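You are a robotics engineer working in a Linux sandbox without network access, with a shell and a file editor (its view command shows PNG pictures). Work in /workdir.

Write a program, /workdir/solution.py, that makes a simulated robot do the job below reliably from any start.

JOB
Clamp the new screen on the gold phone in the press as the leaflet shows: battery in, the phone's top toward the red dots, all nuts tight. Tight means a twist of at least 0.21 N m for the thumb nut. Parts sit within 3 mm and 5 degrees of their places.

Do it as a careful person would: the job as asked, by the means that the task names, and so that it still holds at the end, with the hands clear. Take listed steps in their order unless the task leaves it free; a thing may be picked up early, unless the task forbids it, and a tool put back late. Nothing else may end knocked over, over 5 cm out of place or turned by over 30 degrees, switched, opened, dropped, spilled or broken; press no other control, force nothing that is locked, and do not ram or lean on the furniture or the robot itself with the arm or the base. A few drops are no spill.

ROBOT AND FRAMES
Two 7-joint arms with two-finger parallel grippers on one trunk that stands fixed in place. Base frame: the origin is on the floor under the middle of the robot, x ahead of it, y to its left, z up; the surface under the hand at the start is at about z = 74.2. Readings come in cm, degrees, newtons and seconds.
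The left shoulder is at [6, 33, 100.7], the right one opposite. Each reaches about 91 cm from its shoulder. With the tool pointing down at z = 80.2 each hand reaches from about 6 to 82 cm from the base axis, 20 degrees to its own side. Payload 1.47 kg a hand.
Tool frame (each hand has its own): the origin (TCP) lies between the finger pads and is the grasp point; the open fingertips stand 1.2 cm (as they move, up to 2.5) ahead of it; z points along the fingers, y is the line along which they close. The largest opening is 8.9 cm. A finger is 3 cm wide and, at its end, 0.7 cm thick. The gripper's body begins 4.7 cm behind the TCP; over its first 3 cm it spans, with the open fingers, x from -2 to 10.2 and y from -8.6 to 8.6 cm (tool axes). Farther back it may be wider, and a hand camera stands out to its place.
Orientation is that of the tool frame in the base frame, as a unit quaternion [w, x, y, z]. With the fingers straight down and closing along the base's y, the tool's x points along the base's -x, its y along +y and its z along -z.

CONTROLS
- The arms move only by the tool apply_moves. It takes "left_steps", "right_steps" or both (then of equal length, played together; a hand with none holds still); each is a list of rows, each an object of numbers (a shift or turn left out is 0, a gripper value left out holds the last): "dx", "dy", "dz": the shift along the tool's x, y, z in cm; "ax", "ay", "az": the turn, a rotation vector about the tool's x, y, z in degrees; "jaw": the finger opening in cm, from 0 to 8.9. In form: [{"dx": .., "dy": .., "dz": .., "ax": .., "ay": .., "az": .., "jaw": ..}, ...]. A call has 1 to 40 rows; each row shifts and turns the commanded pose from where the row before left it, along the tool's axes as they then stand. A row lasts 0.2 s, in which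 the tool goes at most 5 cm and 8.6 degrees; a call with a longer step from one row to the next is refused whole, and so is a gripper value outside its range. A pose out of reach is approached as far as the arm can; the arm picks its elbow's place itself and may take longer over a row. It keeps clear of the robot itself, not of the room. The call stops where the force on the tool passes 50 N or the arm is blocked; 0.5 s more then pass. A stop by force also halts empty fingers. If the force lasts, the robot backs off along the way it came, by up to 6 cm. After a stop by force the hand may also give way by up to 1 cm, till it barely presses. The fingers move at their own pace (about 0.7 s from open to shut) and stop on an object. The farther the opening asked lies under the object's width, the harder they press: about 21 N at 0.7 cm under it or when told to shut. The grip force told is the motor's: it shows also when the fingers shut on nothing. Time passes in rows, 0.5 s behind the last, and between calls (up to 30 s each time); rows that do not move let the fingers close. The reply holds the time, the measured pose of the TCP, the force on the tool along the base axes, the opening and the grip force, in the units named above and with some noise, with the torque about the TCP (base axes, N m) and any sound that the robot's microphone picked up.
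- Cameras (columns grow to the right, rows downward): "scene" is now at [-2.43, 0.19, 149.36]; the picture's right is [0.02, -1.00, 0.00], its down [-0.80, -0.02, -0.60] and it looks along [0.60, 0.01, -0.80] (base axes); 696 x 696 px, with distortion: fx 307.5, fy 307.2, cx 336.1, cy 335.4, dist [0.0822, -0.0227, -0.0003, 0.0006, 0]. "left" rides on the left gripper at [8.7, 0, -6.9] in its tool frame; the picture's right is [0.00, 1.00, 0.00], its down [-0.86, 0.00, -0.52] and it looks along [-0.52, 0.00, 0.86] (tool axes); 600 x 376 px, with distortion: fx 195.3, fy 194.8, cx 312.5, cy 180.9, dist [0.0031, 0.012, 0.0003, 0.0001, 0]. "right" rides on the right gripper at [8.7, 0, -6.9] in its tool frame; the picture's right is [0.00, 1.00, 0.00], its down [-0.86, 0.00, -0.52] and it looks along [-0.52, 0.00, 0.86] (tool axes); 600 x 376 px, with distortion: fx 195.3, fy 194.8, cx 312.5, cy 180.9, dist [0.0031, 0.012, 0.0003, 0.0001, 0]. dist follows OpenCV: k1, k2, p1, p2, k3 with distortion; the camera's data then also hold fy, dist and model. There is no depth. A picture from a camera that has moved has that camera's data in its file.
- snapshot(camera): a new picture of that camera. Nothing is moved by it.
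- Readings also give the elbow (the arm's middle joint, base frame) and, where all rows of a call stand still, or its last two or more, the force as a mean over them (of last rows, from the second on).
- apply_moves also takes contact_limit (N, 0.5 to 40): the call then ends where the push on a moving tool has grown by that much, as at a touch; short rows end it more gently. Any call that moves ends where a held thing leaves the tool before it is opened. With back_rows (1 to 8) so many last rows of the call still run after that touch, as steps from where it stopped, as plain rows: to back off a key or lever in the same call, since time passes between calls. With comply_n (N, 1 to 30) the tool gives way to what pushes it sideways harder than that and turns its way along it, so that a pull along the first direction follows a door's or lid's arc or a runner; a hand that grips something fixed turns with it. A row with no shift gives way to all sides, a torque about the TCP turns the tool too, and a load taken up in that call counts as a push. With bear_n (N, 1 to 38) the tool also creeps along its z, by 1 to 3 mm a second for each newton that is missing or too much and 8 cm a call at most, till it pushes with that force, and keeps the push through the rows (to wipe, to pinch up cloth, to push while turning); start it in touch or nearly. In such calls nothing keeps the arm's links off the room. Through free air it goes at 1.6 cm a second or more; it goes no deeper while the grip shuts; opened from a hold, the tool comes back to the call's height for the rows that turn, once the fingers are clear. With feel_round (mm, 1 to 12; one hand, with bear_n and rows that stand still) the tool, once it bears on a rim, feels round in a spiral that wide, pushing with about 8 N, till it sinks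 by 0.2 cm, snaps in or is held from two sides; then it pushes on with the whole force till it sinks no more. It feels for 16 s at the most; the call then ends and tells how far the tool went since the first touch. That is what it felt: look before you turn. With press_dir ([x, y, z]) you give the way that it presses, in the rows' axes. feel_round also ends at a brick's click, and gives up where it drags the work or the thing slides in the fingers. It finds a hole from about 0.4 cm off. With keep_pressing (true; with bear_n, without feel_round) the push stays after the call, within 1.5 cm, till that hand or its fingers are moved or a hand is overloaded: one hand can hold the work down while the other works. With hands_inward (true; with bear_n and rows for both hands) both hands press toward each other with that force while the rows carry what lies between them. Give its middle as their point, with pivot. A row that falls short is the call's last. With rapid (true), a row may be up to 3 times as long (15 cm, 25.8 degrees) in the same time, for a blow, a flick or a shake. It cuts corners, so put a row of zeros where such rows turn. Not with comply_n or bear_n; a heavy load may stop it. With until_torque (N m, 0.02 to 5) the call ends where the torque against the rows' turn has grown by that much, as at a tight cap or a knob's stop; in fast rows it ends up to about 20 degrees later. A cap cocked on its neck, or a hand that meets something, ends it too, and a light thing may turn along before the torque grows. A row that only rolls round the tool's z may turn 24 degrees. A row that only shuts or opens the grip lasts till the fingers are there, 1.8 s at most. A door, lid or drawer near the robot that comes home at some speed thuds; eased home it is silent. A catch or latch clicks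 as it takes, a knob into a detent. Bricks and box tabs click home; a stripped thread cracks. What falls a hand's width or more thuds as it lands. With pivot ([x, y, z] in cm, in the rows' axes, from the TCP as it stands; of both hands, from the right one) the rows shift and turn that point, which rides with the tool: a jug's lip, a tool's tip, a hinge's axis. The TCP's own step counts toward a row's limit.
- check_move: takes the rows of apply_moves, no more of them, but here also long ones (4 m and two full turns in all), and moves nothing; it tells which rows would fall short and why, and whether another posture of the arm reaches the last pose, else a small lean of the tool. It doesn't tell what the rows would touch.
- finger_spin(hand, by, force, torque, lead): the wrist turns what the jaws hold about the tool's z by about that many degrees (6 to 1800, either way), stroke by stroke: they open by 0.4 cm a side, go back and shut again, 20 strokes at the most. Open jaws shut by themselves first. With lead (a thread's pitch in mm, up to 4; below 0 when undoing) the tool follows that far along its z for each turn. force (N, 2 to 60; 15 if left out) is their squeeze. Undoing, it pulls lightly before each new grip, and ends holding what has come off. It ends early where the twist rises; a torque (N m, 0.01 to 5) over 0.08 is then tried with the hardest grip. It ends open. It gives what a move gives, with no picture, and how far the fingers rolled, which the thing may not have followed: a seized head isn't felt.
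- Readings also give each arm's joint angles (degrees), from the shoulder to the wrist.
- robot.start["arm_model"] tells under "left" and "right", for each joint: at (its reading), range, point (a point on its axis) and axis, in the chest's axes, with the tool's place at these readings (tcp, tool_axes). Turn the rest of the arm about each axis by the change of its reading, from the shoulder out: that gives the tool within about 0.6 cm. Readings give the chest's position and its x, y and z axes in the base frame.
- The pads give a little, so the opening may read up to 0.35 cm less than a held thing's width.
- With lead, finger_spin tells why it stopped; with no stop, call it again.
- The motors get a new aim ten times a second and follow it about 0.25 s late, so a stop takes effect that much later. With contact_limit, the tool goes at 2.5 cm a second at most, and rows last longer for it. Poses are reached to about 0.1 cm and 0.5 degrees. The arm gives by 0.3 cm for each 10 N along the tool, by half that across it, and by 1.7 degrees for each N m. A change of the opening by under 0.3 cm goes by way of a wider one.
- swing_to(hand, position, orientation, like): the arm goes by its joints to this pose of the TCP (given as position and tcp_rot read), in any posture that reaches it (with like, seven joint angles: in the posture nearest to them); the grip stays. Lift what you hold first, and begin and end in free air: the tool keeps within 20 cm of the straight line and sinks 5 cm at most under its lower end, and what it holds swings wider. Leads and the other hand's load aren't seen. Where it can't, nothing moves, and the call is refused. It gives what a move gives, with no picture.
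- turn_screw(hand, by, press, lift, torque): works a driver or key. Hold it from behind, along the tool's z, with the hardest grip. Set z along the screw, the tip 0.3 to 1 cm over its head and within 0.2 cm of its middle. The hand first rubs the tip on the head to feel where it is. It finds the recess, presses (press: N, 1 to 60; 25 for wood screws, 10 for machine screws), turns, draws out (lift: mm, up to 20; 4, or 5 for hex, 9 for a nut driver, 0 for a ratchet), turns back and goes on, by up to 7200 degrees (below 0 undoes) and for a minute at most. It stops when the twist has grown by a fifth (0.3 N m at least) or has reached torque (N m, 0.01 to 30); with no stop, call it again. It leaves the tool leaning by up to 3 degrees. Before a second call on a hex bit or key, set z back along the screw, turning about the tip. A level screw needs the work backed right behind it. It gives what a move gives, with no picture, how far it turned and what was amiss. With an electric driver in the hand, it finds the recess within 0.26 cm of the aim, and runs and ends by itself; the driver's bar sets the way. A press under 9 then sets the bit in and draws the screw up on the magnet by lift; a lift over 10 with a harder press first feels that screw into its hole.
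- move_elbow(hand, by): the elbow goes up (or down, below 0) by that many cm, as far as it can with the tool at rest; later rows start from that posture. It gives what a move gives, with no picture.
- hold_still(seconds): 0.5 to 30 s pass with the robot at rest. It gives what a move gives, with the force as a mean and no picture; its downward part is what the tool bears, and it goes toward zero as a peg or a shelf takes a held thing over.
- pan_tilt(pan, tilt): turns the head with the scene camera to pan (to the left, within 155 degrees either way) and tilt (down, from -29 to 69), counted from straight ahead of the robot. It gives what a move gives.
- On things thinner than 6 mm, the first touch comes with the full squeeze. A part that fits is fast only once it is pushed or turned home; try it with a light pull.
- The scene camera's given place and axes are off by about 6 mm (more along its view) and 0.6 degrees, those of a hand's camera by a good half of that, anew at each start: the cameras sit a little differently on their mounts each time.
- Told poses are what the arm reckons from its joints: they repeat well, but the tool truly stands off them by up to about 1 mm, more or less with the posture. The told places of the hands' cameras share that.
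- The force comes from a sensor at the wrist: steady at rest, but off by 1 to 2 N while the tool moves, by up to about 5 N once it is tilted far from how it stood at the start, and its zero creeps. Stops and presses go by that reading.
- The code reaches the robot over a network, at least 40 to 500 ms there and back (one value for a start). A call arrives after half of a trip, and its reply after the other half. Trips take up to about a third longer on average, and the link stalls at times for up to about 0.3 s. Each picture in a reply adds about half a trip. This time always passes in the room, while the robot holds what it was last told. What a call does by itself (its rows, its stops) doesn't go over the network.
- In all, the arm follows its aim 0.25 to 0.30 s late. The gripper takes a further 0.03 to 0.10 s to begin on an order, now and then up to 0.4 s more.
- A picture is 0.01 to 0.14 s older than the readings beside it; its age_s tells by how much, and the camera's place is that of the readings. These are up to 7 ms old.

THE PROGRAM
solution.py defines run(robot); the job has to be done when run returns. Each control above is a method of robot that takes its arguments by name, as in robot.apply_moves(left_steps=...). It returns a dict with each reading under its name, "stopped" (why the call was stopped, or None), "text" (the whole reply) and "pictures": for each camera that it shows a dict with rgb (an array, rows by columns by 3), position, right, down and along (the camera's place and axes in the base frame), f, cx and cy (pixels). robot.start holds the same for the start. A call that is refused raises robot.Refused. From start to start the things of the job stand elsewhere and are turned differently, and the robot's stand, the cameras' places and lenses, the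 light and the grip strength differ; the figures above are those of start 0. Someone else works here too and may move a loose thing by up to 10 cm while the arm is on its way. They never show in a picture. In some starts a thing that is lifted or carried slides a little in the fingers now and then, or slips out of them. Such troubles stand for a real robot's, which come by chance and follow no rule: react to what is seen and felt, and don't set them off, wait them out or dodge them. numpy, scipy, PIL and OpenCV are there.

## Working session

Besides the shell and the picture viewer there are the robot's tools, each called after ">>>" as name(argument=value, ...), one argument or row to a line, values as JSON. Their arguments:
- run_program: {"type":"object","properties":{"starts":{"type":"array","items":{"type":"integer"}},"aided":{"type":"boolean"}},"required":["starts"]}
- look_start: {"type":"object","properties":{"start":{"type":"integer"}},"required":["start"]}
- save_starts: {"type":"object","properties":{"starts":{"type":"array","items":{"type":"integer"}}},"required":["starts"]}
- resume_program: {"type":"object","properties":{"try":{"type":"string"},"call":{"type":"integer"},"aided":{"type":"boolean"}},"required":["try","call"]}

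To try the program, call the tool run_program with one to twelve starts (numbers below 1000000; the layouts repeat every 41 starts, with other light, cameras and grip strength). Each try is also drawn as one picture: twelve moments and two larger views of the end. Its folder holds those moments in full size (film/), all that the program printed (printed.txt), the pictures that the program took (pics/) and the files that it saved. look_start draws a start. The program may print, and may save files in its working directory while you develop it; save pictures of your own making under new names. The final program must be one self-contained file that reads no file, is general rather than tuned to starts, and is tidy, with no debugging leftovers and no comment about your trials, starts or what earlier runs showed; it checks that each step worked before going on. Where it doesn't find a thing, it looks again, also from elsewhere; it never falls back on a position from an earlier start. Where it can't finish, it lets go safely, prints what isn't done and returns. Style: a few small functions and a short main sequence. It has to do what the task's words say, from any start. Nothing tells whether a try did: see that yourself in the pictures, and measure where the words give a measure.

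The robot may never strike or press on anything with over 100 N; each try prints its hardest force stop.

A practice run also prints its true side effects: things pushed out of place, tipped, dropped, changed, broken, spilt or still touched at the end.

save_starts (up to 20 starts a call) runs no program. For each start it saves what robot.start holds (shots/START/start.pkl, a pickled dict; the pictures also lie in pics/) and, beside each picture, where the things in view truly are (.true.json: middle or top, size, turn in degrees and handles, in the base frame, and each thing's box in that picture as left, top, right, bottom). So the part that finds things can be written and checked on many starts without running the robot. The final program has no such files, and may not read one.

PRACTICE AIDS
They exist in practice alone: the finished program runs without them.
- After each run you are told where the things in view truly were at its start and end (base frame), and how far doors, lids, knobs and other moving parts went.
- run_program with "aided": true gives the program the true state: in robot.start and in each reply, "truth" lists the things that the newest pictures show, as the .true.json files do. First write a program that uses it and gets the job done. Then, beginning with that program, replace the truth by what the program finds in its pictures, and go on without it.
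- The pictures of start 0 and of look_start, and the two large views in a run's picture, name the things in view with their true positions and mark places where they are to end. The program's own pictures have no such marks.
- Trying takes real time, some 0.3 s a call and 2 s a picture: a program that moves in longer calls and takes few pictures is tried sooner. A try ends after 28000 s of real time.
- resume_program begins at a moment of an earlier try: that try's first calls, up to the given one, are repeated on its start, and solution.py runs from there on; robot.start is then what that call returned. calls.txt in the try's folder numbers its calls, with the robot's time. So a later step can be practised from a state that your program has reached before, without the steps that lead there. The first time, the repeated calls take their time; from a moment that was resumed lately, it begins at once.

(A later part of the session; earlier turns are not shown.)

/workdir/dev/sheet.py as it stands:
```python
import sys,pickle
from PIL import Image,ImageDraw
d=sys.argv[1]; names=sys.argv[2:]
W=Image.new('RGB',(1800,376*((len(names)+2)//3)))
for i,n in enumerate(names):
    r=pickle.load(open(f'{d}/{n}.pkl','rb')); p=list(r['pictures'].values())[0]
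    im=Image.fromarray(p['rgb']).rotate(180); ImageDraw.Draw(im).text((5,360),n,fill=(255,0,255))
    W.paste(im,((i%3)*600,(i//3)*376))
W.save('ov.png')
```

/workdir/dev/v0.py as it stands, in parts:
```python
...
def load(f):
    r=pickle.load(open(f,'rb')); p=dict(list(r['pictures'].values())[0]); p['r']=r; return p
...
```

View /workdir/ov.png

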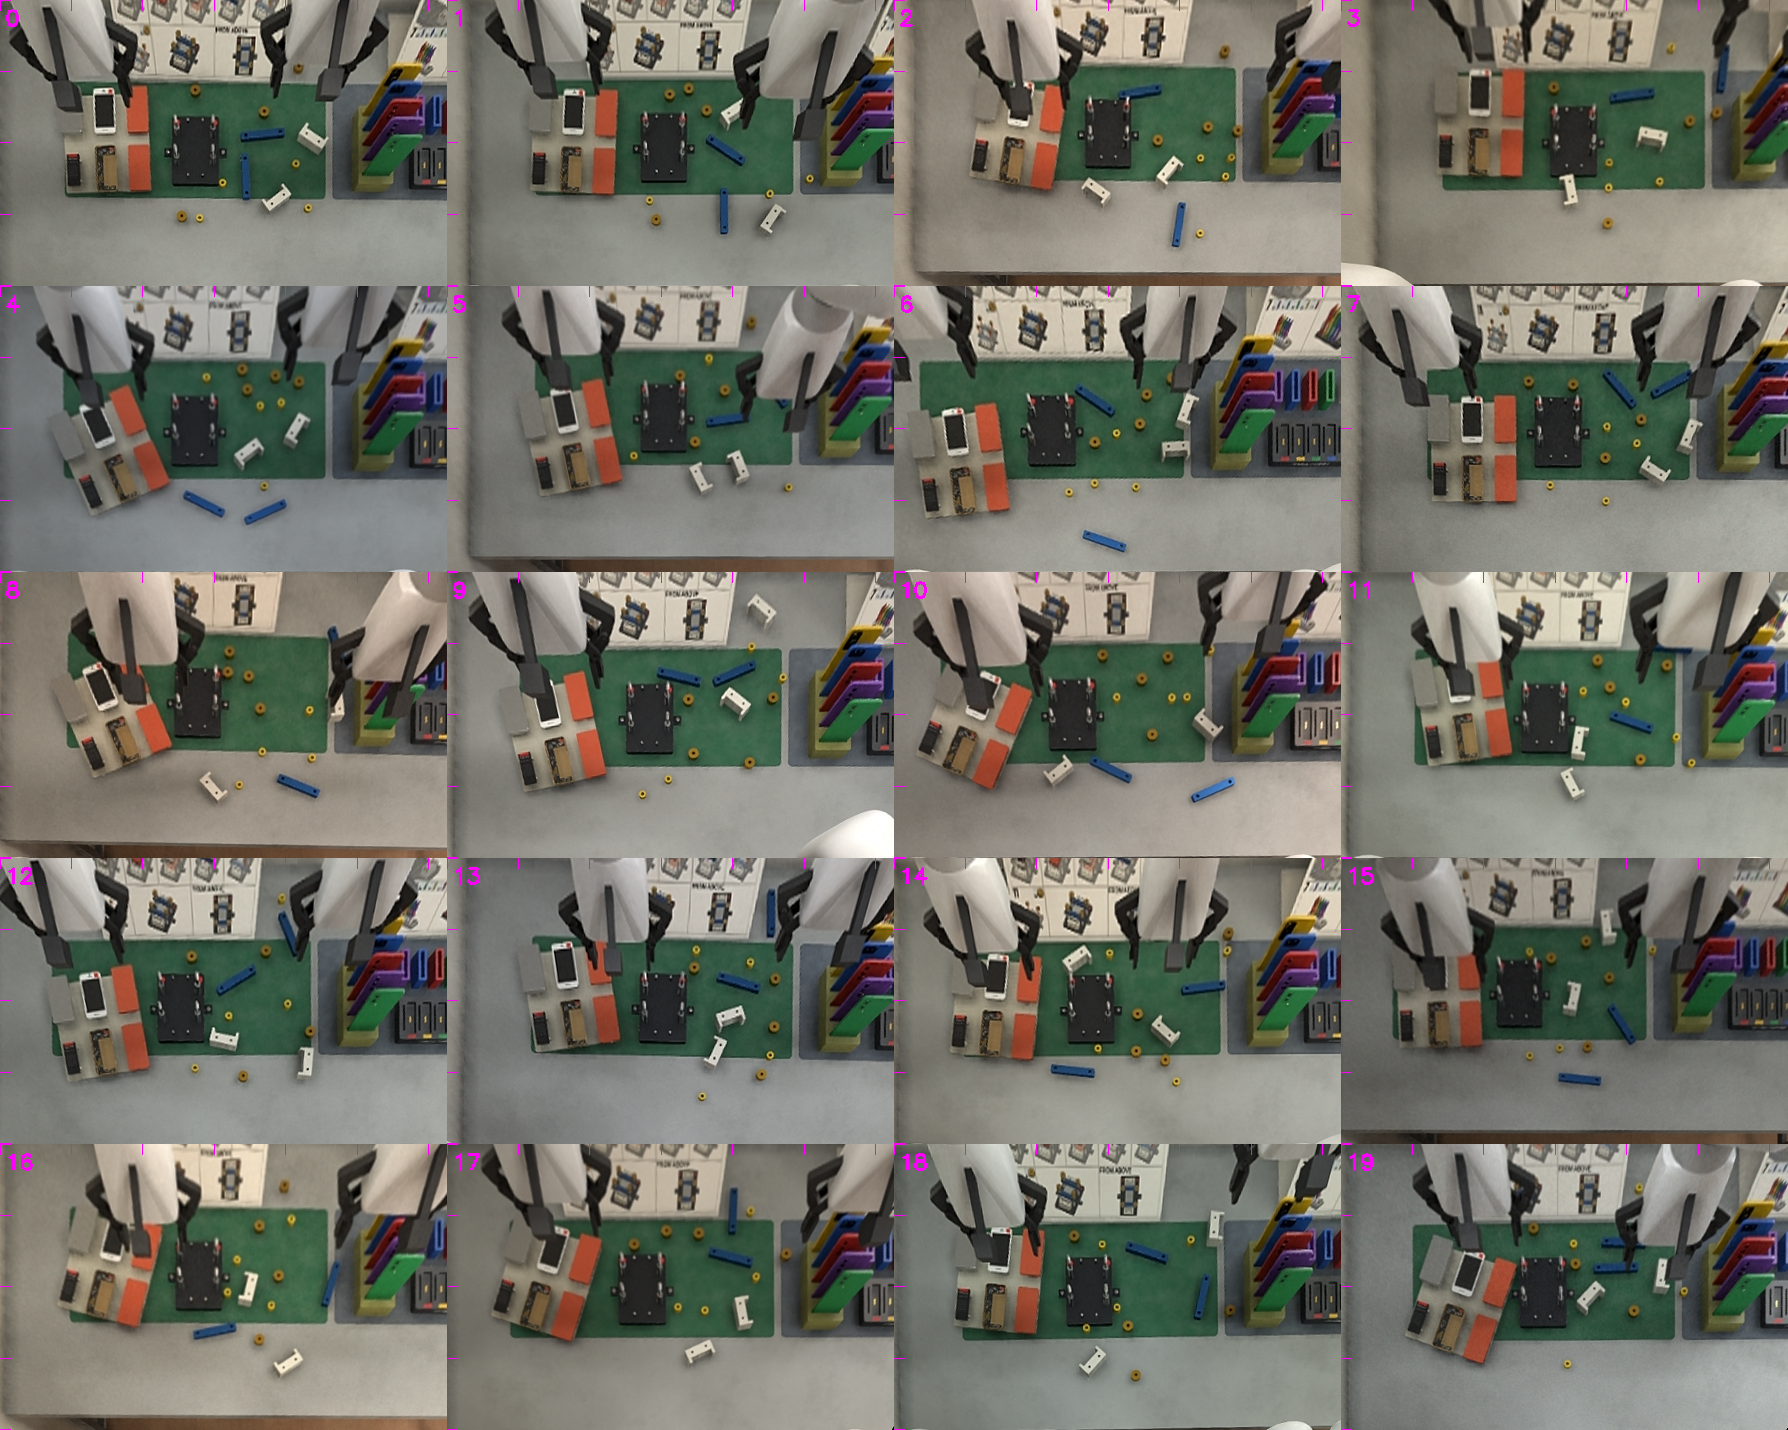

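```bash
cd /workdir; cat > dev/lib1.py <<'EOF'
import numpy as np, cv2, pickle, time
from scipy.spatial.transform import Rotation as Rot
np.set_printoptions(precision=2,suppress=True)
def q2R(q): return Rot.from_quat([q[1],q[2],q[3],q[0]]).as_matrix()
def R2q(R):
    x,y,z,w=Rot.from_matrix(R).as_quat(); return [float(w),float(x),float(y),float(z)]
def Rz(a): return Rot.from_euler('z',a,degrees=True).as_matrix()
def Ry(a): return Rot.from_euler('y',a,degrees=True).as_matrix()
def Rx(a): return Rot.from_euler('x',a,degrees=True).as_matrix()
FLIP=np.diag([1.,-1,-1])
def tool(yaw,tilt=0): return Rz(yaw)@Ry(-tilt)@FLIP     # yaw 0: camera on the far side; tilt>0: fingers lean outward
def rodr(v): return cv2.Rodrigues(np.asarray(v,float))[0]
def rvec(R): return Rot.from_matrix(R).as_rotvec()
def ext(w): return -2.99+5.5*np.sqrt(1-((w/2-.9)/5.5)**2)
class Kin:
    def __init__(s,start,h):
        m=start['arm_model'][h]; o=np.array(start['chest position'])
        s.at=np.radians(m['at']); s.P=np.array(m['point'])+o; s.A=np.array(m['axis']); s.A/=np.linalg.norm(s.A,axis=1)[:,None]
        s.tcp=np.array(m['tcp'])+o; s.R=np.array(m['tool_axes']).T; s.lim=np.radians(m['range'])
    def fk(s,q):
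        R=np.eye(3); t=np.zeros(3); P=[];A=[]
        for i in range(7):
            P.append(R@s.P[i]+t); A.append(R@s.A[i])
            Ri=rodr(s.A[i]*(q[i]-s.at[i])); t=t+R@(s.P[i]-Ri@s.P[i]); R=R@Ri
        return R@s.tcp+t,R@s.R,np.array(P),np.array(A)
    def ik(s,p,R):
        az=np.arctan2(p[1]-s.P[0,1],p[0]-s.P[0,0])
        q=np.radians([0,30,0,90,0,60,0.]); q[0]=az*s.A[0,2]
        _,R0,_,A=s.fk(q); x=R0.T@R[:,0]; q[6]=np.arctan2(x[1],x[0])*np.sign(A[6]@R0[:,2])
        free=[0,1,3,4,5,6]
        for it in range(60):
            t,Rt,P,A=s.fk(q); e=np.r_[p-t,30*rvec(R@Rt.T)]
            if abs(e).max()<.01: break
            J=np.c_[np.cross(A,t-P),30*A].T[:,free]
            d=np.linalg.solve(J.T@J+2*np.eye(6),J.T@e); q[free]+=d/max(1,abs(d).max()/.4)
        q[6]=(q[6]+np.pi)%(2*np.pi)-np.pi
        return np.degrees(q),abs(e).max()
class Bot:
    def __init__(s,robot):
        s.r=robot; s.last=robot.start; s.kin={h:Kin(pickle.loads(START),h) if 'arm_model' not in robot.start else Kin(robot.start,h) for h in ('left','right')}
    def pose(s,h): return np.array(s.last[h+'_position'],float), q2R(s.last[h+'_tcp_rot'])
    def call(s,name,**kw):
        t=time.time(); s.last=getattr(s.r,name)(**kw)
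        if s.last['stopped']: print('STOP',s.last['stopped'])
        return s.last
    def rows(s,h,p,R,jaw=None,step=4.0,astep=8.0):
        p0,R0=s.pose(h); rv=rvec(R0.T@R)
        n=int(max(1,np.ceil(np.linalg.norm(p-p0)/step),np.ceil(np.degrees(np.linalg.norm(rv))/astep)))
        out=[]; Rc=R0
        for i in range(n):
            d=Rc.T@((p-p0)/n); a=np.degrees(rv/n)
            row=dict(dx=d[0],dy=d[1],dz=d[2],ax=a[0],ay=a[1],az=a[2])
            if jaw is not None: row['jaw']=jaw
            out.append({k:float(v) for k,v in row.items()})
            Rc=Rc@rodr(rv/n)
        return out
    def go(s,h,p,R,jaw=None,step=4.0,settle=0,**kw):
        rows=s.rows(h,np.array(p,float),R,jaw,step)+[{}]*settle
        return s.call('apply_moves',**{h+'_steps':rows},**kw)
    def jaw(s,h,w): return s.call('apply_moves',**{h+'_steps':[{'jaw':w},{},{}]})
    def swing(s,h,p,R):
        q,e=s.kin[h].ik(np.array(p,float),R)
        if e>.05: print('IK fail',h,p,e,q); return None
        t=s.last['t']
        try: r=s.call('swing_to',hand=h,position=[float(v) for v in p],orientation=R2q(R),like=[float(v) for v in q])
        except s.r.Refused as ex: print('REFUSED',ex); return None
        print('swing',h,np.array(p,float),'->',r[h+'_position'],q.round(0),r[h+'_joint angles'],'dt',round(r['t']-t,1))
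        return r
    def snap(s,cam,name=None):
        r=s.r.snapshot(camera=cam); pic=r['pictures'][cam]
        if name: pickle.dump(dict(s.last,**r),open(name+'.pkl','wb'))
        return pic
EOF
cat > dev/k1.py <<'EOF'
exec(open('dev/lib1.py').read())
s=pickle.load(open('shots/0/start.pkl','rb'))
for h in ('left','right'):
    k=Kin(s,h)
    for f in ['p3','p10','t1','e2','e4']:
        r=pickle.load(open(f'runs/005_start0/{f}.pkl','rb')); print(h,k.fk(np.radians(r[h+'_joint angles']))[0]-r[h+'_position'])
    for p,y,t in [([58,4.5,88],0,0),([58,4.5,88],90,0),([58,4.5,88],-90,0),([58,4.5,88],180,0),([68,29,78],0,0),([88.8,-18.7,77],10,32),([88.8,-18.7,77],10,27),([40,-20,115],0,31),([28,0,77],0,0)]:
        t0=time.time(); print(h,p,y,t,k.ik(np.array(p,float),tool(y,t)),round(time.time()-t0,3))
EOF
python3 dev/k1.py
```

```text
left [ 0.02 -0.03 -0.01]
left [-0.01 -0.08 -0.  ]
left [-0.01 -0.03 -0.03]
left [-0.01 -0.03 -0.07]
left [ 0.01  0.   -0.02]
left [58, 4.5, 88] 0 0 (array([28.74, 28.16,  0.  , 93.48, -0.01, 58.36, 28.74]), np.float64(2.7457799440355757e-05)) 0.002
left [58, 4.5, 88] 90 0 (array([ 28.75,  28.15,   0.  ,  93.49,  -0.01,  58.36, 118.74]), np.float64(2.7883309087428643e-05)) 0.001
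left [58, 4.5, 88] -90 0 (array([ 28.75,  28.16,   0.  ,  93.47,  -0.01,  58.37, -61.26]), np.float64(2.6780520734348556e-05)) 0.001
left [58, 4.5, 88] 180 0 (array([  28.75,   28.16,    0.  ,   93.48,   -0.01,   58.37, -151.25]), np.float64(2.7204624672094724e-05)) 0.001
left [68, 29, 78] 0 0 (array([ 3.7 , 41.78,  0.  , 88.75, -0.  , 49.48,  3.7 ]), np.float64(0.0003850595669661061)) 0.001
left [88.8, -18.7, 77] 10 32 (array([ 35.09,  73.79,   0.  ,  44.16, -28.95,  32.54,  61.13]), np.float64(12.684553982216684)) 0.014
left [88.8, -18.7, 77] 10 27 (array([ 34.87,  73.  ,   0.  ,  44.16, -22.58,  35.28,  56.39]), np.float64(13.175203387571486)) 0.015
left [40, -20, 115] 0 31 (array([ 67.51,  21.57,   0.  ,  66.7 , -28.89,  80.15,  69.61]), np.float64(0.0005985476773275877)) 0.002
left [28, 0, 77] 0 0 (array([ 56.34,   8.99,   0.  , 144.36,  -0.  ,  26.65,  56.34]), np.float64(0.0013073560629059955)) 0.001
right [0.05 0.05 0.04]
right [ 0.04 -0.01 -0.03]
right [ 0.    0.05 -0.01]
right [0.   0.03 0.01]
right [ 0.02 -0.03 -0.  ]
right [58, 4.5, 88] 0 0 (array([35.81, 38.19,  0.  , 77.41,  0.  , 64.39, 35.81]), np.float64(0.006411616289824451)) 0.001
right [58, 4.5, 88] 90 0 (array([ 35.81,  38.17,   0.  ,  77.44,   0.  ,  64.38, -54.2 ]), np.float64(0.006367463360504644)) 0.001
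right [58, 4.5, 88] -90 0 (array([ 35.81,  38.2 ,   0.  ,  77.39,   0.  ,  64.4 , 125.8 ]), np.float64(0.00643528106708402)) 0.001
right [58, 4.5, 88] 180 0 (array([  35.8 ,   38.18,    0.  ,   77.43,    0.  ,   64.39, -144.2 ]), np.float64(0.00639100450000285)) 0.001
right [68, 29, 78] 0 0 (array([45.01, 68.17,  0.  , 44.16,  0.  , 57.65, 45.01]), np.float64(8.173240210834496)) 0.014
right [88.8, -18.7, 77] 10 32 (array([ 9.78, 83.23,  0.  , 27.79,  0.19, 36.97, -0.34]), np.float64(0.008484900873085621)) 0.003
right [88.8, -18.7, 77] 10 27 (array([ 9.78, 91.84,  0.  ,  9.32,  0.12, 51.26, -0.27]), np.float64(1.37545254499895)) 0.015
right [40, -20, 115] 0 31 (array([ 29.15, -43.24,   0.  , 134.09, -16.44,  62.45,  33.32]), np.float64(6.882576219141035e-05)) 0.002
right [28, 0, 77] 0 0 (array([ 56.34,   8.99,   0.  , 144.38,   0.  ,  26.63,  56.34]), np.float64(0.0013154042190279824)) 0.001
```

```bash
cd /workdir; cat dev/lib1.py > solution.py; cat >> solution.py <<'EOF'

def run(robot):
    b=Bot(robot)
    P=np.array([58,4.5,0])
    def shot(h,p,R,name):
        if b.swing(h,p,R): b.snap(h,name)
    shot('left',[52,26,108],tool(0,25),'sl0')
    shot('right',[52,-22,108],tool(0,25),'sr0')
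    shot('right',[62,-40,108],tool(0,31),'sr1')
    shot('right',[45,-30,100],tool(150,0),'sr2')
    shot('right',[62,-20,98],tool(90,0),'sr3')
    shot('right',[50,-20,100],tool(-90,0),'sr4')
    shot('right',[52,-22,108],tool(0,0),'sr5')
    for h,s in (('left',1),('right',-1)):
        shot(h,P+[0,0,100],tool(0),h+'0')
        for i,y in enumerate((0,-110,-55,55)):
            shot(h,P+[0,0,88],tool(y*s-30*s),h+'y%d'%i)
        shot(h,P+[0,0,88],tool(80*s),h+'y4')
        shot(h,P+[-6,-5,88],tool(0),h+'1')
        shot(h,P+[5,6,88],tool(0),h+'2')
        shot(h,P+[-4,0,88],tool(0,25),h+'3')
        # fingertip heights on the press plate
        for w in (2.0,5.8):
            b.jaw(h,w); b.swing(h,P+[0,0,85],tool(0))
            b.go(h,P+[0,0,78.6],tool(0),settle=2); print(b.last[h+'_position'],b.last[h+'_tcp_rot'])
            r=b.go(h,P+[0,0,76.8],tool(0),step=.1,contact_limit=3)
            print('touch',h,w,r[h+'_position'],r[h+'_force'],r[h+'_grip_width'],'tip',r[h+'_position'][2]-ext(w))
            if w==2: print(r['text'])
            b.go(h,P+[0,0,88],tool(0))
        b.jaw(h,8.9)
        b.swing(h,[52,26*s,105],tool(0))
    for i,(p,y,t) in enumerate([([52.6,19.8,84],2,0),([52.3,28.8,84],2,0),([51.9,37.8,84],2,0),([68.2,29.5,84],2,0),([67.9,38.4,84],2,0),([47,28.8,84],2,25),([52.3,28.8,84],90,0),([60,29,95],0,0)]):
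        shot('left',p,tool(y,t),'f%d'%i)
    # the hands look at each other
    shot('left',[45,14,96],tool(0),'h0')
    shot('right',[45,-12,96],tool(-90,-45),'h1')
    shot('left',[45,14,96],tool(90),'h2'); b.snap('right','h3'); b.snap('scene','h4')
EOF
```

```text
(no output)
```

>>> run_program(
  starts=[0],
  aided=true,
)

```text
start 0: the program ran to its end; ended at 138 s after 96 calls; force stops 0; side effects: none; picture: runs/006_start0/film.png
truly, at the start (base frame, cm): end stop middle [44.5, -17.6, 75.3], turned 128.0 degrees; end stop middle [61.4, -27.8, 75.3], turned 56.0 degrees; silicone pad middle [52.6, 19.8, 75.7], turned -88.0 degrees; silicone pad middle [68.6, 20.5, 75.7], turned -88.0 degrees; open phone middle [52.3, 28.8, 75.8], turned -88.0 degrees; flat battery pack middle [51.9, 37.8, 75.7], turned -88.0 degrees; new screen middle [68.2, 29.5, 75.6], turned -88.0 degrees; press plate middle [67.9, 38.4, 76.0], turned -88.0 degrees; clamp bar middle [51.1, -9.4, 74.8], turned -177.0 degrees; clamp bar middle [62.8, -14.1, 74.8], turned -83.0 degrees; rubber buffer middle [42.5, -26.8, 74.5], turned -136.0 degrees; rubber buffer middle [39.5, 3.3, 74.5], turned -31.0 degrees; rubber buffer middle [49.2, -3.0, 74.7], turned 153.0 degrees; rubber buffer middle [54.6, -23.3, 74.7], turned 118.0 degrees; thumb nut middle [81.6, -24.0, 74.7], turned 103.0 degrees; thumb nut middle [74.4, 4.6, 74.9], turned 148.0 degrees
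truly, at the end (base frame, cm): end stop middle [44.5, -17.6, 75.3], turned 128.0 degrees; end stop middle [61.4, -27.8, 75.3], turned 56.0 degrees; silicone pad middle [52.6, 19.8, 75.7], turned -88.0 degrees; silicone pad middle [68.6, 20.5, 75.7], turned -88.0 degrees; open phone middle [52.3, 28.8, 75.8], turned -88.0 degrees; flat battery pack middle [51.9, 37.8, 75.7], turned -88.0 degrees; new screen middle [68.2, 29.5, 75.6], turned -88.0 degrees; press plate middle [67.9, 38.4, 76.0], turned -88.0 degrees; clamp bar middle [51.1, -9.4, 74.8], turned -177.0 degrees; clamp bar middle [62.8, -14.1, 74.8], turned -83.0 degrees; rubber buffer middle [42.5, -26.8, 74.5], turned -136.0 degrees; rubber buffer middle [39.5, 3.3, 74.5], turned -31.0 degrees; rubber buffer middle [49.2, -3.0, 74.7], turned 153.0 degrees; rubber buffer middle [54.6, -23.3, 74.7], turned 118.0 degrees; thumb nut middle [81.6, -24.0, 74.7], turned 103.0 degrees; thumb nut middle [74.4, 4.6, 74.9], turned 148.0 degrees
45.7, 0.4, 81.9, -0.3, 52.4, 35.8]
right_elbow: [26.09, -18.69, 117.41]
right joints allow a turn about the tool's z of: [160.0, -240.0]
chest position: [0.02, 0.01, 100.7]
chest axes: [[1.0, 0.0, 0.0], [0.0, 1.0, 0.0], [0.0, 0.0, 1.0]]
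head pan, tilt: [1.4, 52.9]
stopped in row 9 (right hand): the force on the tool changed by as much as was asked; the commanded pose now lies on the row's line, as far along as the tool got
swing right [58.   4.5 85. ] -> [58.06, 4.41, 84.99] [36. 40.  0. 80.  0. 61. 36.] [35.3, 40.2, 0.6, 79.2, -0.3, 60.7, 35.8] dt 1.1
[57.96, 4.54, 78.61] [0.0, 1.0, 0.001, -0.001]
STOP stopped in row 14 (right hand): the force on the tool changed by as much as was asked; the commanded pose now lies on the row's line, as far along as the tool got
touch right 5.8 [57.95, 4.56, 77.56] [0.0, -0.1, -0.1] 5.76 tip 75.4265246170202
swing right [ 52. -26. 105.] -> [51.98, -26.04, 104.98] [  9.  -3.   0. 106.   0.  76.   9.] [15.9, -3.0, -7.2, 106.7, -0.2, 76.1, 8.8] dt 1.7
swing left [52.6 19.8 84. ] -> [52.65, 19.82, 84.08] [ 16.  13.   0. 124.  -0.  44.  18.] [17.4, 12.8, -1.7, 123.4, 0.5, 44.0, 17.5] dt 2.4
swing left [52.3 28.8 84. ] -> [52.36, 28.72, 84.01] [  5.  10.   0. 128.  -0.  42.   7.] [5.9, 9.7, -0.6, 127.7, 0.0, 42.7, 7.3] dt 2.2
swing left [51.9 37.8 84. ] -> [51.9, 37.71, 83.98] [ -6.   9.   0. 129.  -0.  42.  -4.] [-1.0, 9.1, -4.9, 128.6, 1.2, 42.4, -4.6] dt 1.4
swing left [68.2 29.5 84. ] -> [68.25, 29.51, 83.98] [ 3. 37.  0. 86. -0. 57.  5.] [2.0, 37.1, 1.7, 86.0, -1.3, 57.0, 6.1] dt 2.8
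swing left [67.9 38.4 84. ] -> [67.87, 38.4, 83.99] [-5. 37.  0. 87. -0. 57. -3.] [-5.3, 36.6, 0.4, 86.8, -0.4, 56.7, -2.7] dt 1.4
swing left [47.  28.8 84. ] -> [46.95, 28.81, 84.0] [  2.  -7.   0. 159. -29.   3.  33.] [1.2, -6.6, 0.4, 159.1, -28.9, 2.8, 32.3] dt 2.5
swing left [52.3 28.8 84. ] -> [52.33, 28.76, 84.01] [  5.  10.   0. 128.  -0.  42.  95.] [2.4, 9.7, 3.0, 127.9, -1.1, 42.5, 96.4] dt 2.5
swing left [60. 29. 95.] -> [59.99, 29.01, 95.03] [  4.  14.   0. 102.  -0.  64.   4.] [2.5, 14.3, 1.9, 101.7, -0.6, 63.9, 4.7] dt 3.1
swing left [45. 14. 96.] -> [44.97, 13.99, 96.03] [ 26.  -6.   0. 125.  -0.  61.  26.] [24.6, -6.3, 1.3, 125.1, 0.2, 61.1, 25.8] dt 1.8
swing right [ 45. -12.  96.] -> [45.0, -12.01, 95.99] [ 10.  -9.   0. 137.  55.  58.  67.] [10.5, -8.7, -0.4, 136.6, 55.2, 57.9, 66.7] dt 2.3
swing left [45. 14. 96.] -> [44.96, 13.98, 96.02] [ 26.  -6.   0. 125.  -0.  61. 116.] [19.2, -6.5, 6.6, 125.3, 0.9, 60.9, 115.3] dt 3.0
```

```bash
cd /workdir; cat runs/006_start0/printed.txt
```

```text
swing left [ 52.  26. 108.] -> [52.03, 26.03, 108.05] [ 10. -21.   0. 128.  -6.  48.  13.] [11.5, -21.2, -1.2, 128.3, -6.2, 48.3, 13.4] dt 4.0
swing right [ 52. -22. 108.] -> [51.98, -22.02, 107.99] [ 16. -19.   0. 127.  -9.  49.  20.] [17.3, -19.3, -1.1, 126.5, -9.5, 49.1, 21.1] dt 4.4
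swing right [ 62. -40. 108.] -> [61.97, -39.91, 108.07] [ -8.  -5.   0. 116.   7.  38. -12.] [-6.9, -5.3, -1.2, 116.2, 6.5, 38.6, -12.2] dt 2.6
swing right [ 45. -30. 100.] -> [44.97, -30.01, 100.04] [   4.  -16.    0.  128.    0.   68. -146.] [7.0, -16.4, -2.4, 128.3, -0.7, 68.0, -144.9] dt 4.6
swing right [ 62. -20.  98.] -> [62.03, -19.99, 97.94] [ 13.  20.   0.  89.   0.  71. -77.] [11.6, 20.3, 1.8, 88.5, -0.7, 71.5, -76.6] dt 2.5
swing right [ 50. -20. 100.] -> [49.96, -20.03, 100.04] [ 16.  -3.   0. 115.   0.  68. 106.] [21.9, -3.2, -5.4, 115.0, -0.3, 68.2, 106.7] dt 4.8
swing right [ 52. -22. 108.] -> [52.02, -22.08, 108.03] [ 13.  -1.   0. 100.   0.  81.  13.] [20.8, -1.3, -7.5, 99.9, 0.0, 81.2, 13.5] dt 2.9
swing left [ 58.    4.5 100. ] -> [58.0, 4.45, 99.98] [29. 24.  0. 80. -0. 76. 29.] [27.7, 23.7, 1.4, 80.3, -0.6, 76.0, 29.1] dt 2.3
swing left [58.   4.5 88. ] -> [57.98, 4.5, 88.06] [29. 28.  0. 93. -0. 58. -1.] [27.8, 28.1, 1.1, 93.5, -0.4, 58.3, -0.9] dt 2.0
swing left [58.   4.5 88. ] -> [57.99, 4.51, 87.98] [  29.   28.    0.   93.   -0.   58. -111.] [28.0, 28.2, 0.9, 93.4, -0.5, 58.4, -111.0] dt 3.3
swing left [58.   4.5 88. ] -> [58.02, 4.48, 88.02] [ 29.  28.   0.  93.  -0.  58. -56.] [29.5, 28.2, -1.0, 93.3, 0.6, 58.5, -56.4] dt 2.3
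swing left [58.   4.5 88. ] -> [58.01, 4.48, 87.99] [29. 28.  0. 93. -0. 58. 54.] [29.4, 28.1, -0.8, 93.6, 0.6, 58.2, 53.3] dt 3.3
swing left [58.   4.5 88. ] -> [58.01, 4.51, 87.98] [ 29.  28.   0.  93.  -0.  58. 109.] [29.4, 28.1, -0.8, 93.7, 0.4, 58.1, 108.4] dt 2.3
swing left [52.  -0.5 88. ] -> [51.96, -0.48, 87.99] [ 36.  24.   0. 100.  -0.  56.  36.] [35.1, 23.6, 1.1, 100.5, -0.5, 55.9, 36.3] dt 2.7
swing left [63.  10.5 88. ] -> [62.96, 10.42, 87.95] [22. 32.  0. 87. -0. 61. 22.] [21.2, 32.3, 0.5, 87.1, -0.1, 60.8, 21.6] dt 1.5
swing left [54.   4.5 88. ] -> [54.0, 4.54, 88.04] [ 33.  12.   0. 124. -32.  26.  60.] [33.6, 12.1, -0.8, 124.3, -32.5, 25.6, 60.1] dt 1.9
swing left [58.   4.5 85. ] -> [58.02, 4.53, 84.96] [29. 30.  0. 95. -0. 54. 29.] [28.1, 30.4, 0.6, 95.2, -0.2, 54.4, 28.5] dt 1.5
[58.02, 4.53, 78.65] [-0.003, 1.0, 0.004, 0.0]
STOP stopped in row 10 (left hand): the force on the tool changed by as much as was asked; the commanded pose now lies on the row's line, as far along as the tool got
touch left 2.0 [58.05, 4.49, 77.95] [0.1, 0.1, 0.4] 1.96 tip 75.44090916605299
t: 55.4
left_position: [58.05, 4.49, 77.95]
left_tcp_rot: [0.001, 1.0, 0.003, 0.0]
left_force: [0.1, 0.1, 0.4]
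left_wrist_torque: [0.01, 0.04, 0.01]
left_grip_width: 1.96
left_grasp_force: 0.7
left_joint angles: [28.2, 36.9, 0.6, 97.4, -0.4, 45.6, 29.3]
left_elbow: [25.21, 22.71, 121.0]
right_position: [52.01, -22.04, 108.01]
right_tcp_rot: [-0.002, 1.0, -0.003, 0.001]
right_force: [0.2, 0.1, -0.5]
right_wrist_torque: [-0.01, 0.03, 0.0]
right_grip_width: 8.88
right_grasp_force: 0.0
right_joint angles: [20.8, -1.3, -7.4, 99.8, 0.0, 81.2, 13.7]
right_elbow: [10.48, -32.01, 130.11]
left joints allow a turn about the tool's z of: [230.0, -180.0]
chest position: [0.02, 0.01, 100.7]
chest axes: [[1.0, 0.0, 0.0], [0.0, 1.0, 0.0], [0.0, 0.0, 1.0]]
head pan, tilt: [1.4, 52.9]
stopped in row 10 (left hand): the force on the tool changed by as much as was asked; the commanded pose now lies on the row's line, as far along as the tool got
swing left [58.   4.5 85. ] -> [58.0, 4.46, 85.04] [29. 30.  0. 95. -0. 54. 29.] [27.9, 30.4, 1.0, 95.2, -0.4, 54.3, 28.9] dt 1.0
[58.06, 4.6, 78.54] [-0.002, 1.0, 0.002, 0.0]
STOP stopped in row 13 (left hand): the force on the tool changed by as much as was asked; the commanded pose now lies on the row's line, as far along as the tool got
touch left 5.8 [58.03, 4.46, 77.59] [-0.1, 0.3, 0.4] 5.76 tip 75.45652461702021
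swing left [ 52.  26. 105.] -> [52.03, 25.92, 105.01] [  9.  -3.   0. 106.  -0.  76.   9.] [14.4, -2.8, -5.5, 106.4, -0.4, 76.3, 9.2] dt 2.3
swing right [ 58.    4.5 100. ] -> [58.02, 4.51, 99.98] [36. 36.  0. 61.  0. 83. 36.] [34.9, 36.7, 1.7, 60.1, -1.2, 83.5, 36.5] dt 1.7
swing right [58.   4.5 88. ] -> [58.0, 4.47, 87.97] [36. 38.  0. 77.  0. 64.  6.] [35.0, 38.1, 1.0, 77.6, -0.5, 64.1, 6.0] dt 1.8
swing right [58.   4.5 88. ] -> [58.04, 4.48, 88.02] [  36.   38.    0.   77.    0.   64. -104.] [33.9, 38.2, 2.7, 77.4, -1.8, 64.3, -103.1] dt 3.3
swing right [58.   4.5 88. ] -> [58.04, 4.5, 87.99] [ 36.  38.   0.  77.   0.  64. -49.] [36.2, 38.3, -0.7, 77.2, 0.5, 64.5, -49.5] dt 2.2
swing right [58.   4.5 88. ] -> [58.06, 4.46, 88.02] [36. 38.  0. 77.  0. 64. 61.] [36.1, 38.2, -0.5, 77.4, 0.4, 64.3, 60.4] dt 3.4
swing right [58.   4.5 88. ] -> [58.0, 4.49, 88.0] [ 36.  38.   0.  77.   0.  64. 116.] [36.8, 38.2, -1.4, 77.5, 1.1, 64.3, 115.5] dt 2.2
swing right [52.  -0.5 88. ] -> [52.02, -0.53, 87.98] [ 35.  23.   0. 102.   0.  55.  35.] [33.9, 22.6, 1.4, 102.1, -0.5, 55.3, 35.5] dt 2.8
IK fail right [63.  10.5 88. ] 0.13827070298380306 [37.36 69.27  0.   22.9   0.   87.54 37.36]
swing right [54.   4.5 88. ] -> [54.05, 4.44, 88.03] [ 41.  21.   0. 110. -31.  33.  65.] [41.6, 21.4, -0.2, 110.3, -30.8, 33.1, 65.1] dt 1.8
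swing right [58.   4.5 85. ] -> [58.02, 4.51, 85.01] [36. 40.  0. 80.  0. 61. 36.] [35.5, 40.2, 0.3, 79.2, -0.1, 60.7, 35.7] dt 1.5
[57.95, 4.41, 78.58] [0.0, 1.0, 0.001, -0.001]
STOP stopped in row 9 (right hand): the force on the tool changed by as much as was asked; the commanded pose now lies on the row's line, as far along as the tool got
touch right 2.0 [58.02, 4.42, 77.95] [0.0, -0.1, 0.4] 1.96 tip 75.44090916605299
t: 96.4
left_position: [52.03, 25.9, 105.01]
left_tcp_rot: [-0.001, 1.0, 0.001, 0.001]
left_force: [-0.2, -0.5, 0.1]
left_wrist_torque: [0.06, -0.03, 0.0]
left_grip_width: 8.88
left_grasp_force: 0.0
left_joint angles: [14.4, -2.8, -5.4, 106.4, -0.4, 76.3, 9.2]
left_elbow: [9.81, 32.52, 130.19]
right_position: [58.02, 4.42, 77.95]
right_tcp_rot: [0.0, 1.0, 0.001, -0.001]
right_force: [0.0, -0.1, 0.4]
right_wrist_torque: [-0.01, 0.03, 0.0]
right_grip_width: 1.96
right_grasp_force: 0.0
right_joint angles: [35.4, 45.7, 0.4, 81.9, -0.3, 52.4, 35.8]
right_elbow: [26.09, -18.69, 117.41]
right joints allow a turn about the tool's z of: [160.0, -240.0]
chest position: [0.02, 0.01, 100.7]
chest axes: [[1.0, 0.0, 0.0], [0.0, 1.0, 0.0], [0.0, 0.0, 1.0]]
head pan, tilt: [1.4, 52.9]
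stopped in row 9 (right hand): the force on the tool changed by as much as was asked; the commanded pose now lies on the row's line, as far along as the tool got
swing right [58.   4.5 85. ] -> [58.06, 4.41, 84.99] [36. 40.  0. 80.  0. 61. 36.] [35.3, 40.2, 0.6, 79.2, -0.3, 60.7, 35.8] dt 1.1
[57.96, 4.54, 78.61] [0.0, 1.0, 0.001, -0.001]
STOP stopped in row 14 (right hand): the force on the tool changed by as much as was asked; the commanded pose now lies on the row's line, as far along as the tool got
touch right 5.8 [57.95, 4.56, 77.56] [0.0, -0.1, -0.1] 5.76 tip 75.4265246170202
swing right [ 52. -26. 105.] -> [51.98, -26.04, 104.98] [  9.  -3.   0. 106.   0.  76.   9.] [15.9, -3.0, -7.2, 106.7, -0.2, 76.1, 8.8] dt 1.7
swing left [52.6 19.8 84. ] -> [52.65, 19.82, 84.08] [ 16.  13.   0. 124.  -0.  44.  18.] [17.4, 12.8, -1.7, 123.4, 0.5, 44.0, 17.5] dt 2.4
swing left [52.3 28.8 84. ] -> [52.36, 28.72, 84.01] [  5.  10.   0. 128.  -0.  42.   7.] [5.9, 9.7, -0.6, 127.7, 0.0, 42.7, 7.3] dt 2.2
swing left [51.9 37.8 84. ] -> [51.9, 37.71, 83.98] [ -6.   9.   0. 129.  -0.  42.  -4.] [-1.0, 9.1, -4.9, 128.6, 1.2, 42.4, -4.6] dt 1.4
swing left [68.2 29.5 84. ] -> [68.25, 29.51, 83.98] [ 3. 37.  0. 86. -0. 57.  5.] [2.0, 37.1, 1.7, 86.0, -1.3, 57.0, 6.1] dt 2.8
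swing left [67.9 38.4 84. ] -> [67.87, 38.4, 83.99] [-5. 37.  0. 87. -0. 57. -3.] [-5.3, 36.6, 0.4, 86.8, -0.4, 56.7, -2.7] dt 1.4
swing left [47.  28.8 84. ] -> [46.95, 28.81, 84.0] [  2.  -7.   0. 159. -29.   3.  33.] [1.2, -6.6, 0.4, 159.1, -28.9, 2.8, 32.3] dt 2.5
swing left [52.3 28.8 84. ] -> [52.33, 28.76, 84.01] [  5.  10.   0. 128.  -0.  42.  95.] [2.4, 9.7, 3.0, 127.9, -1.1, 42.5, 96.4] dt 2.5
swing left [60. 29. 95.] -> [59.99, 29.01, 95.03] [  4.  14.   0. 102.  -0.  64.   4.] [2.5, 14.3, 1.9, 101.7, -0.6, 63.9, 4.7] dt 3.1
swing left [45. 14. 96.] -> [44.97, 13.99, 96.03] [ 26.  -6.   0. 125.  -0.  61.  26.] [24.6, -6.3, 1.3, 125.1, 0.2, 61.1, 25.8] dt 1.8
swing right [ 45. -12.  96.] -> [45.0, -12.01, 95.99] [ 10.  -9.   0. 137.  55.  58.  67.] [10.5, -8.7, -0.4, 136.6, 55.2, 57.9, 66.7] dt 2.3
swing left [45. 14. 96.] -> [44.96, 13.98, 96.02] [ 26.  -6.   0. 125.  -0.  61. 116.] [19.2, -6.5, 6.6, 125.3, 0.9, 60.9, 115.3] dt 3.0
```

```bash
cd /workdir; sed -i 's/\.rotate(180)//' dev/sheet.py; python3 dev/sheet.py runs/006_start0 sl0 sr0 sr1 sr2 sr3 sr4 sr5 left0 lefty0 righty1 h1 h3
```

```text
(no output)
```

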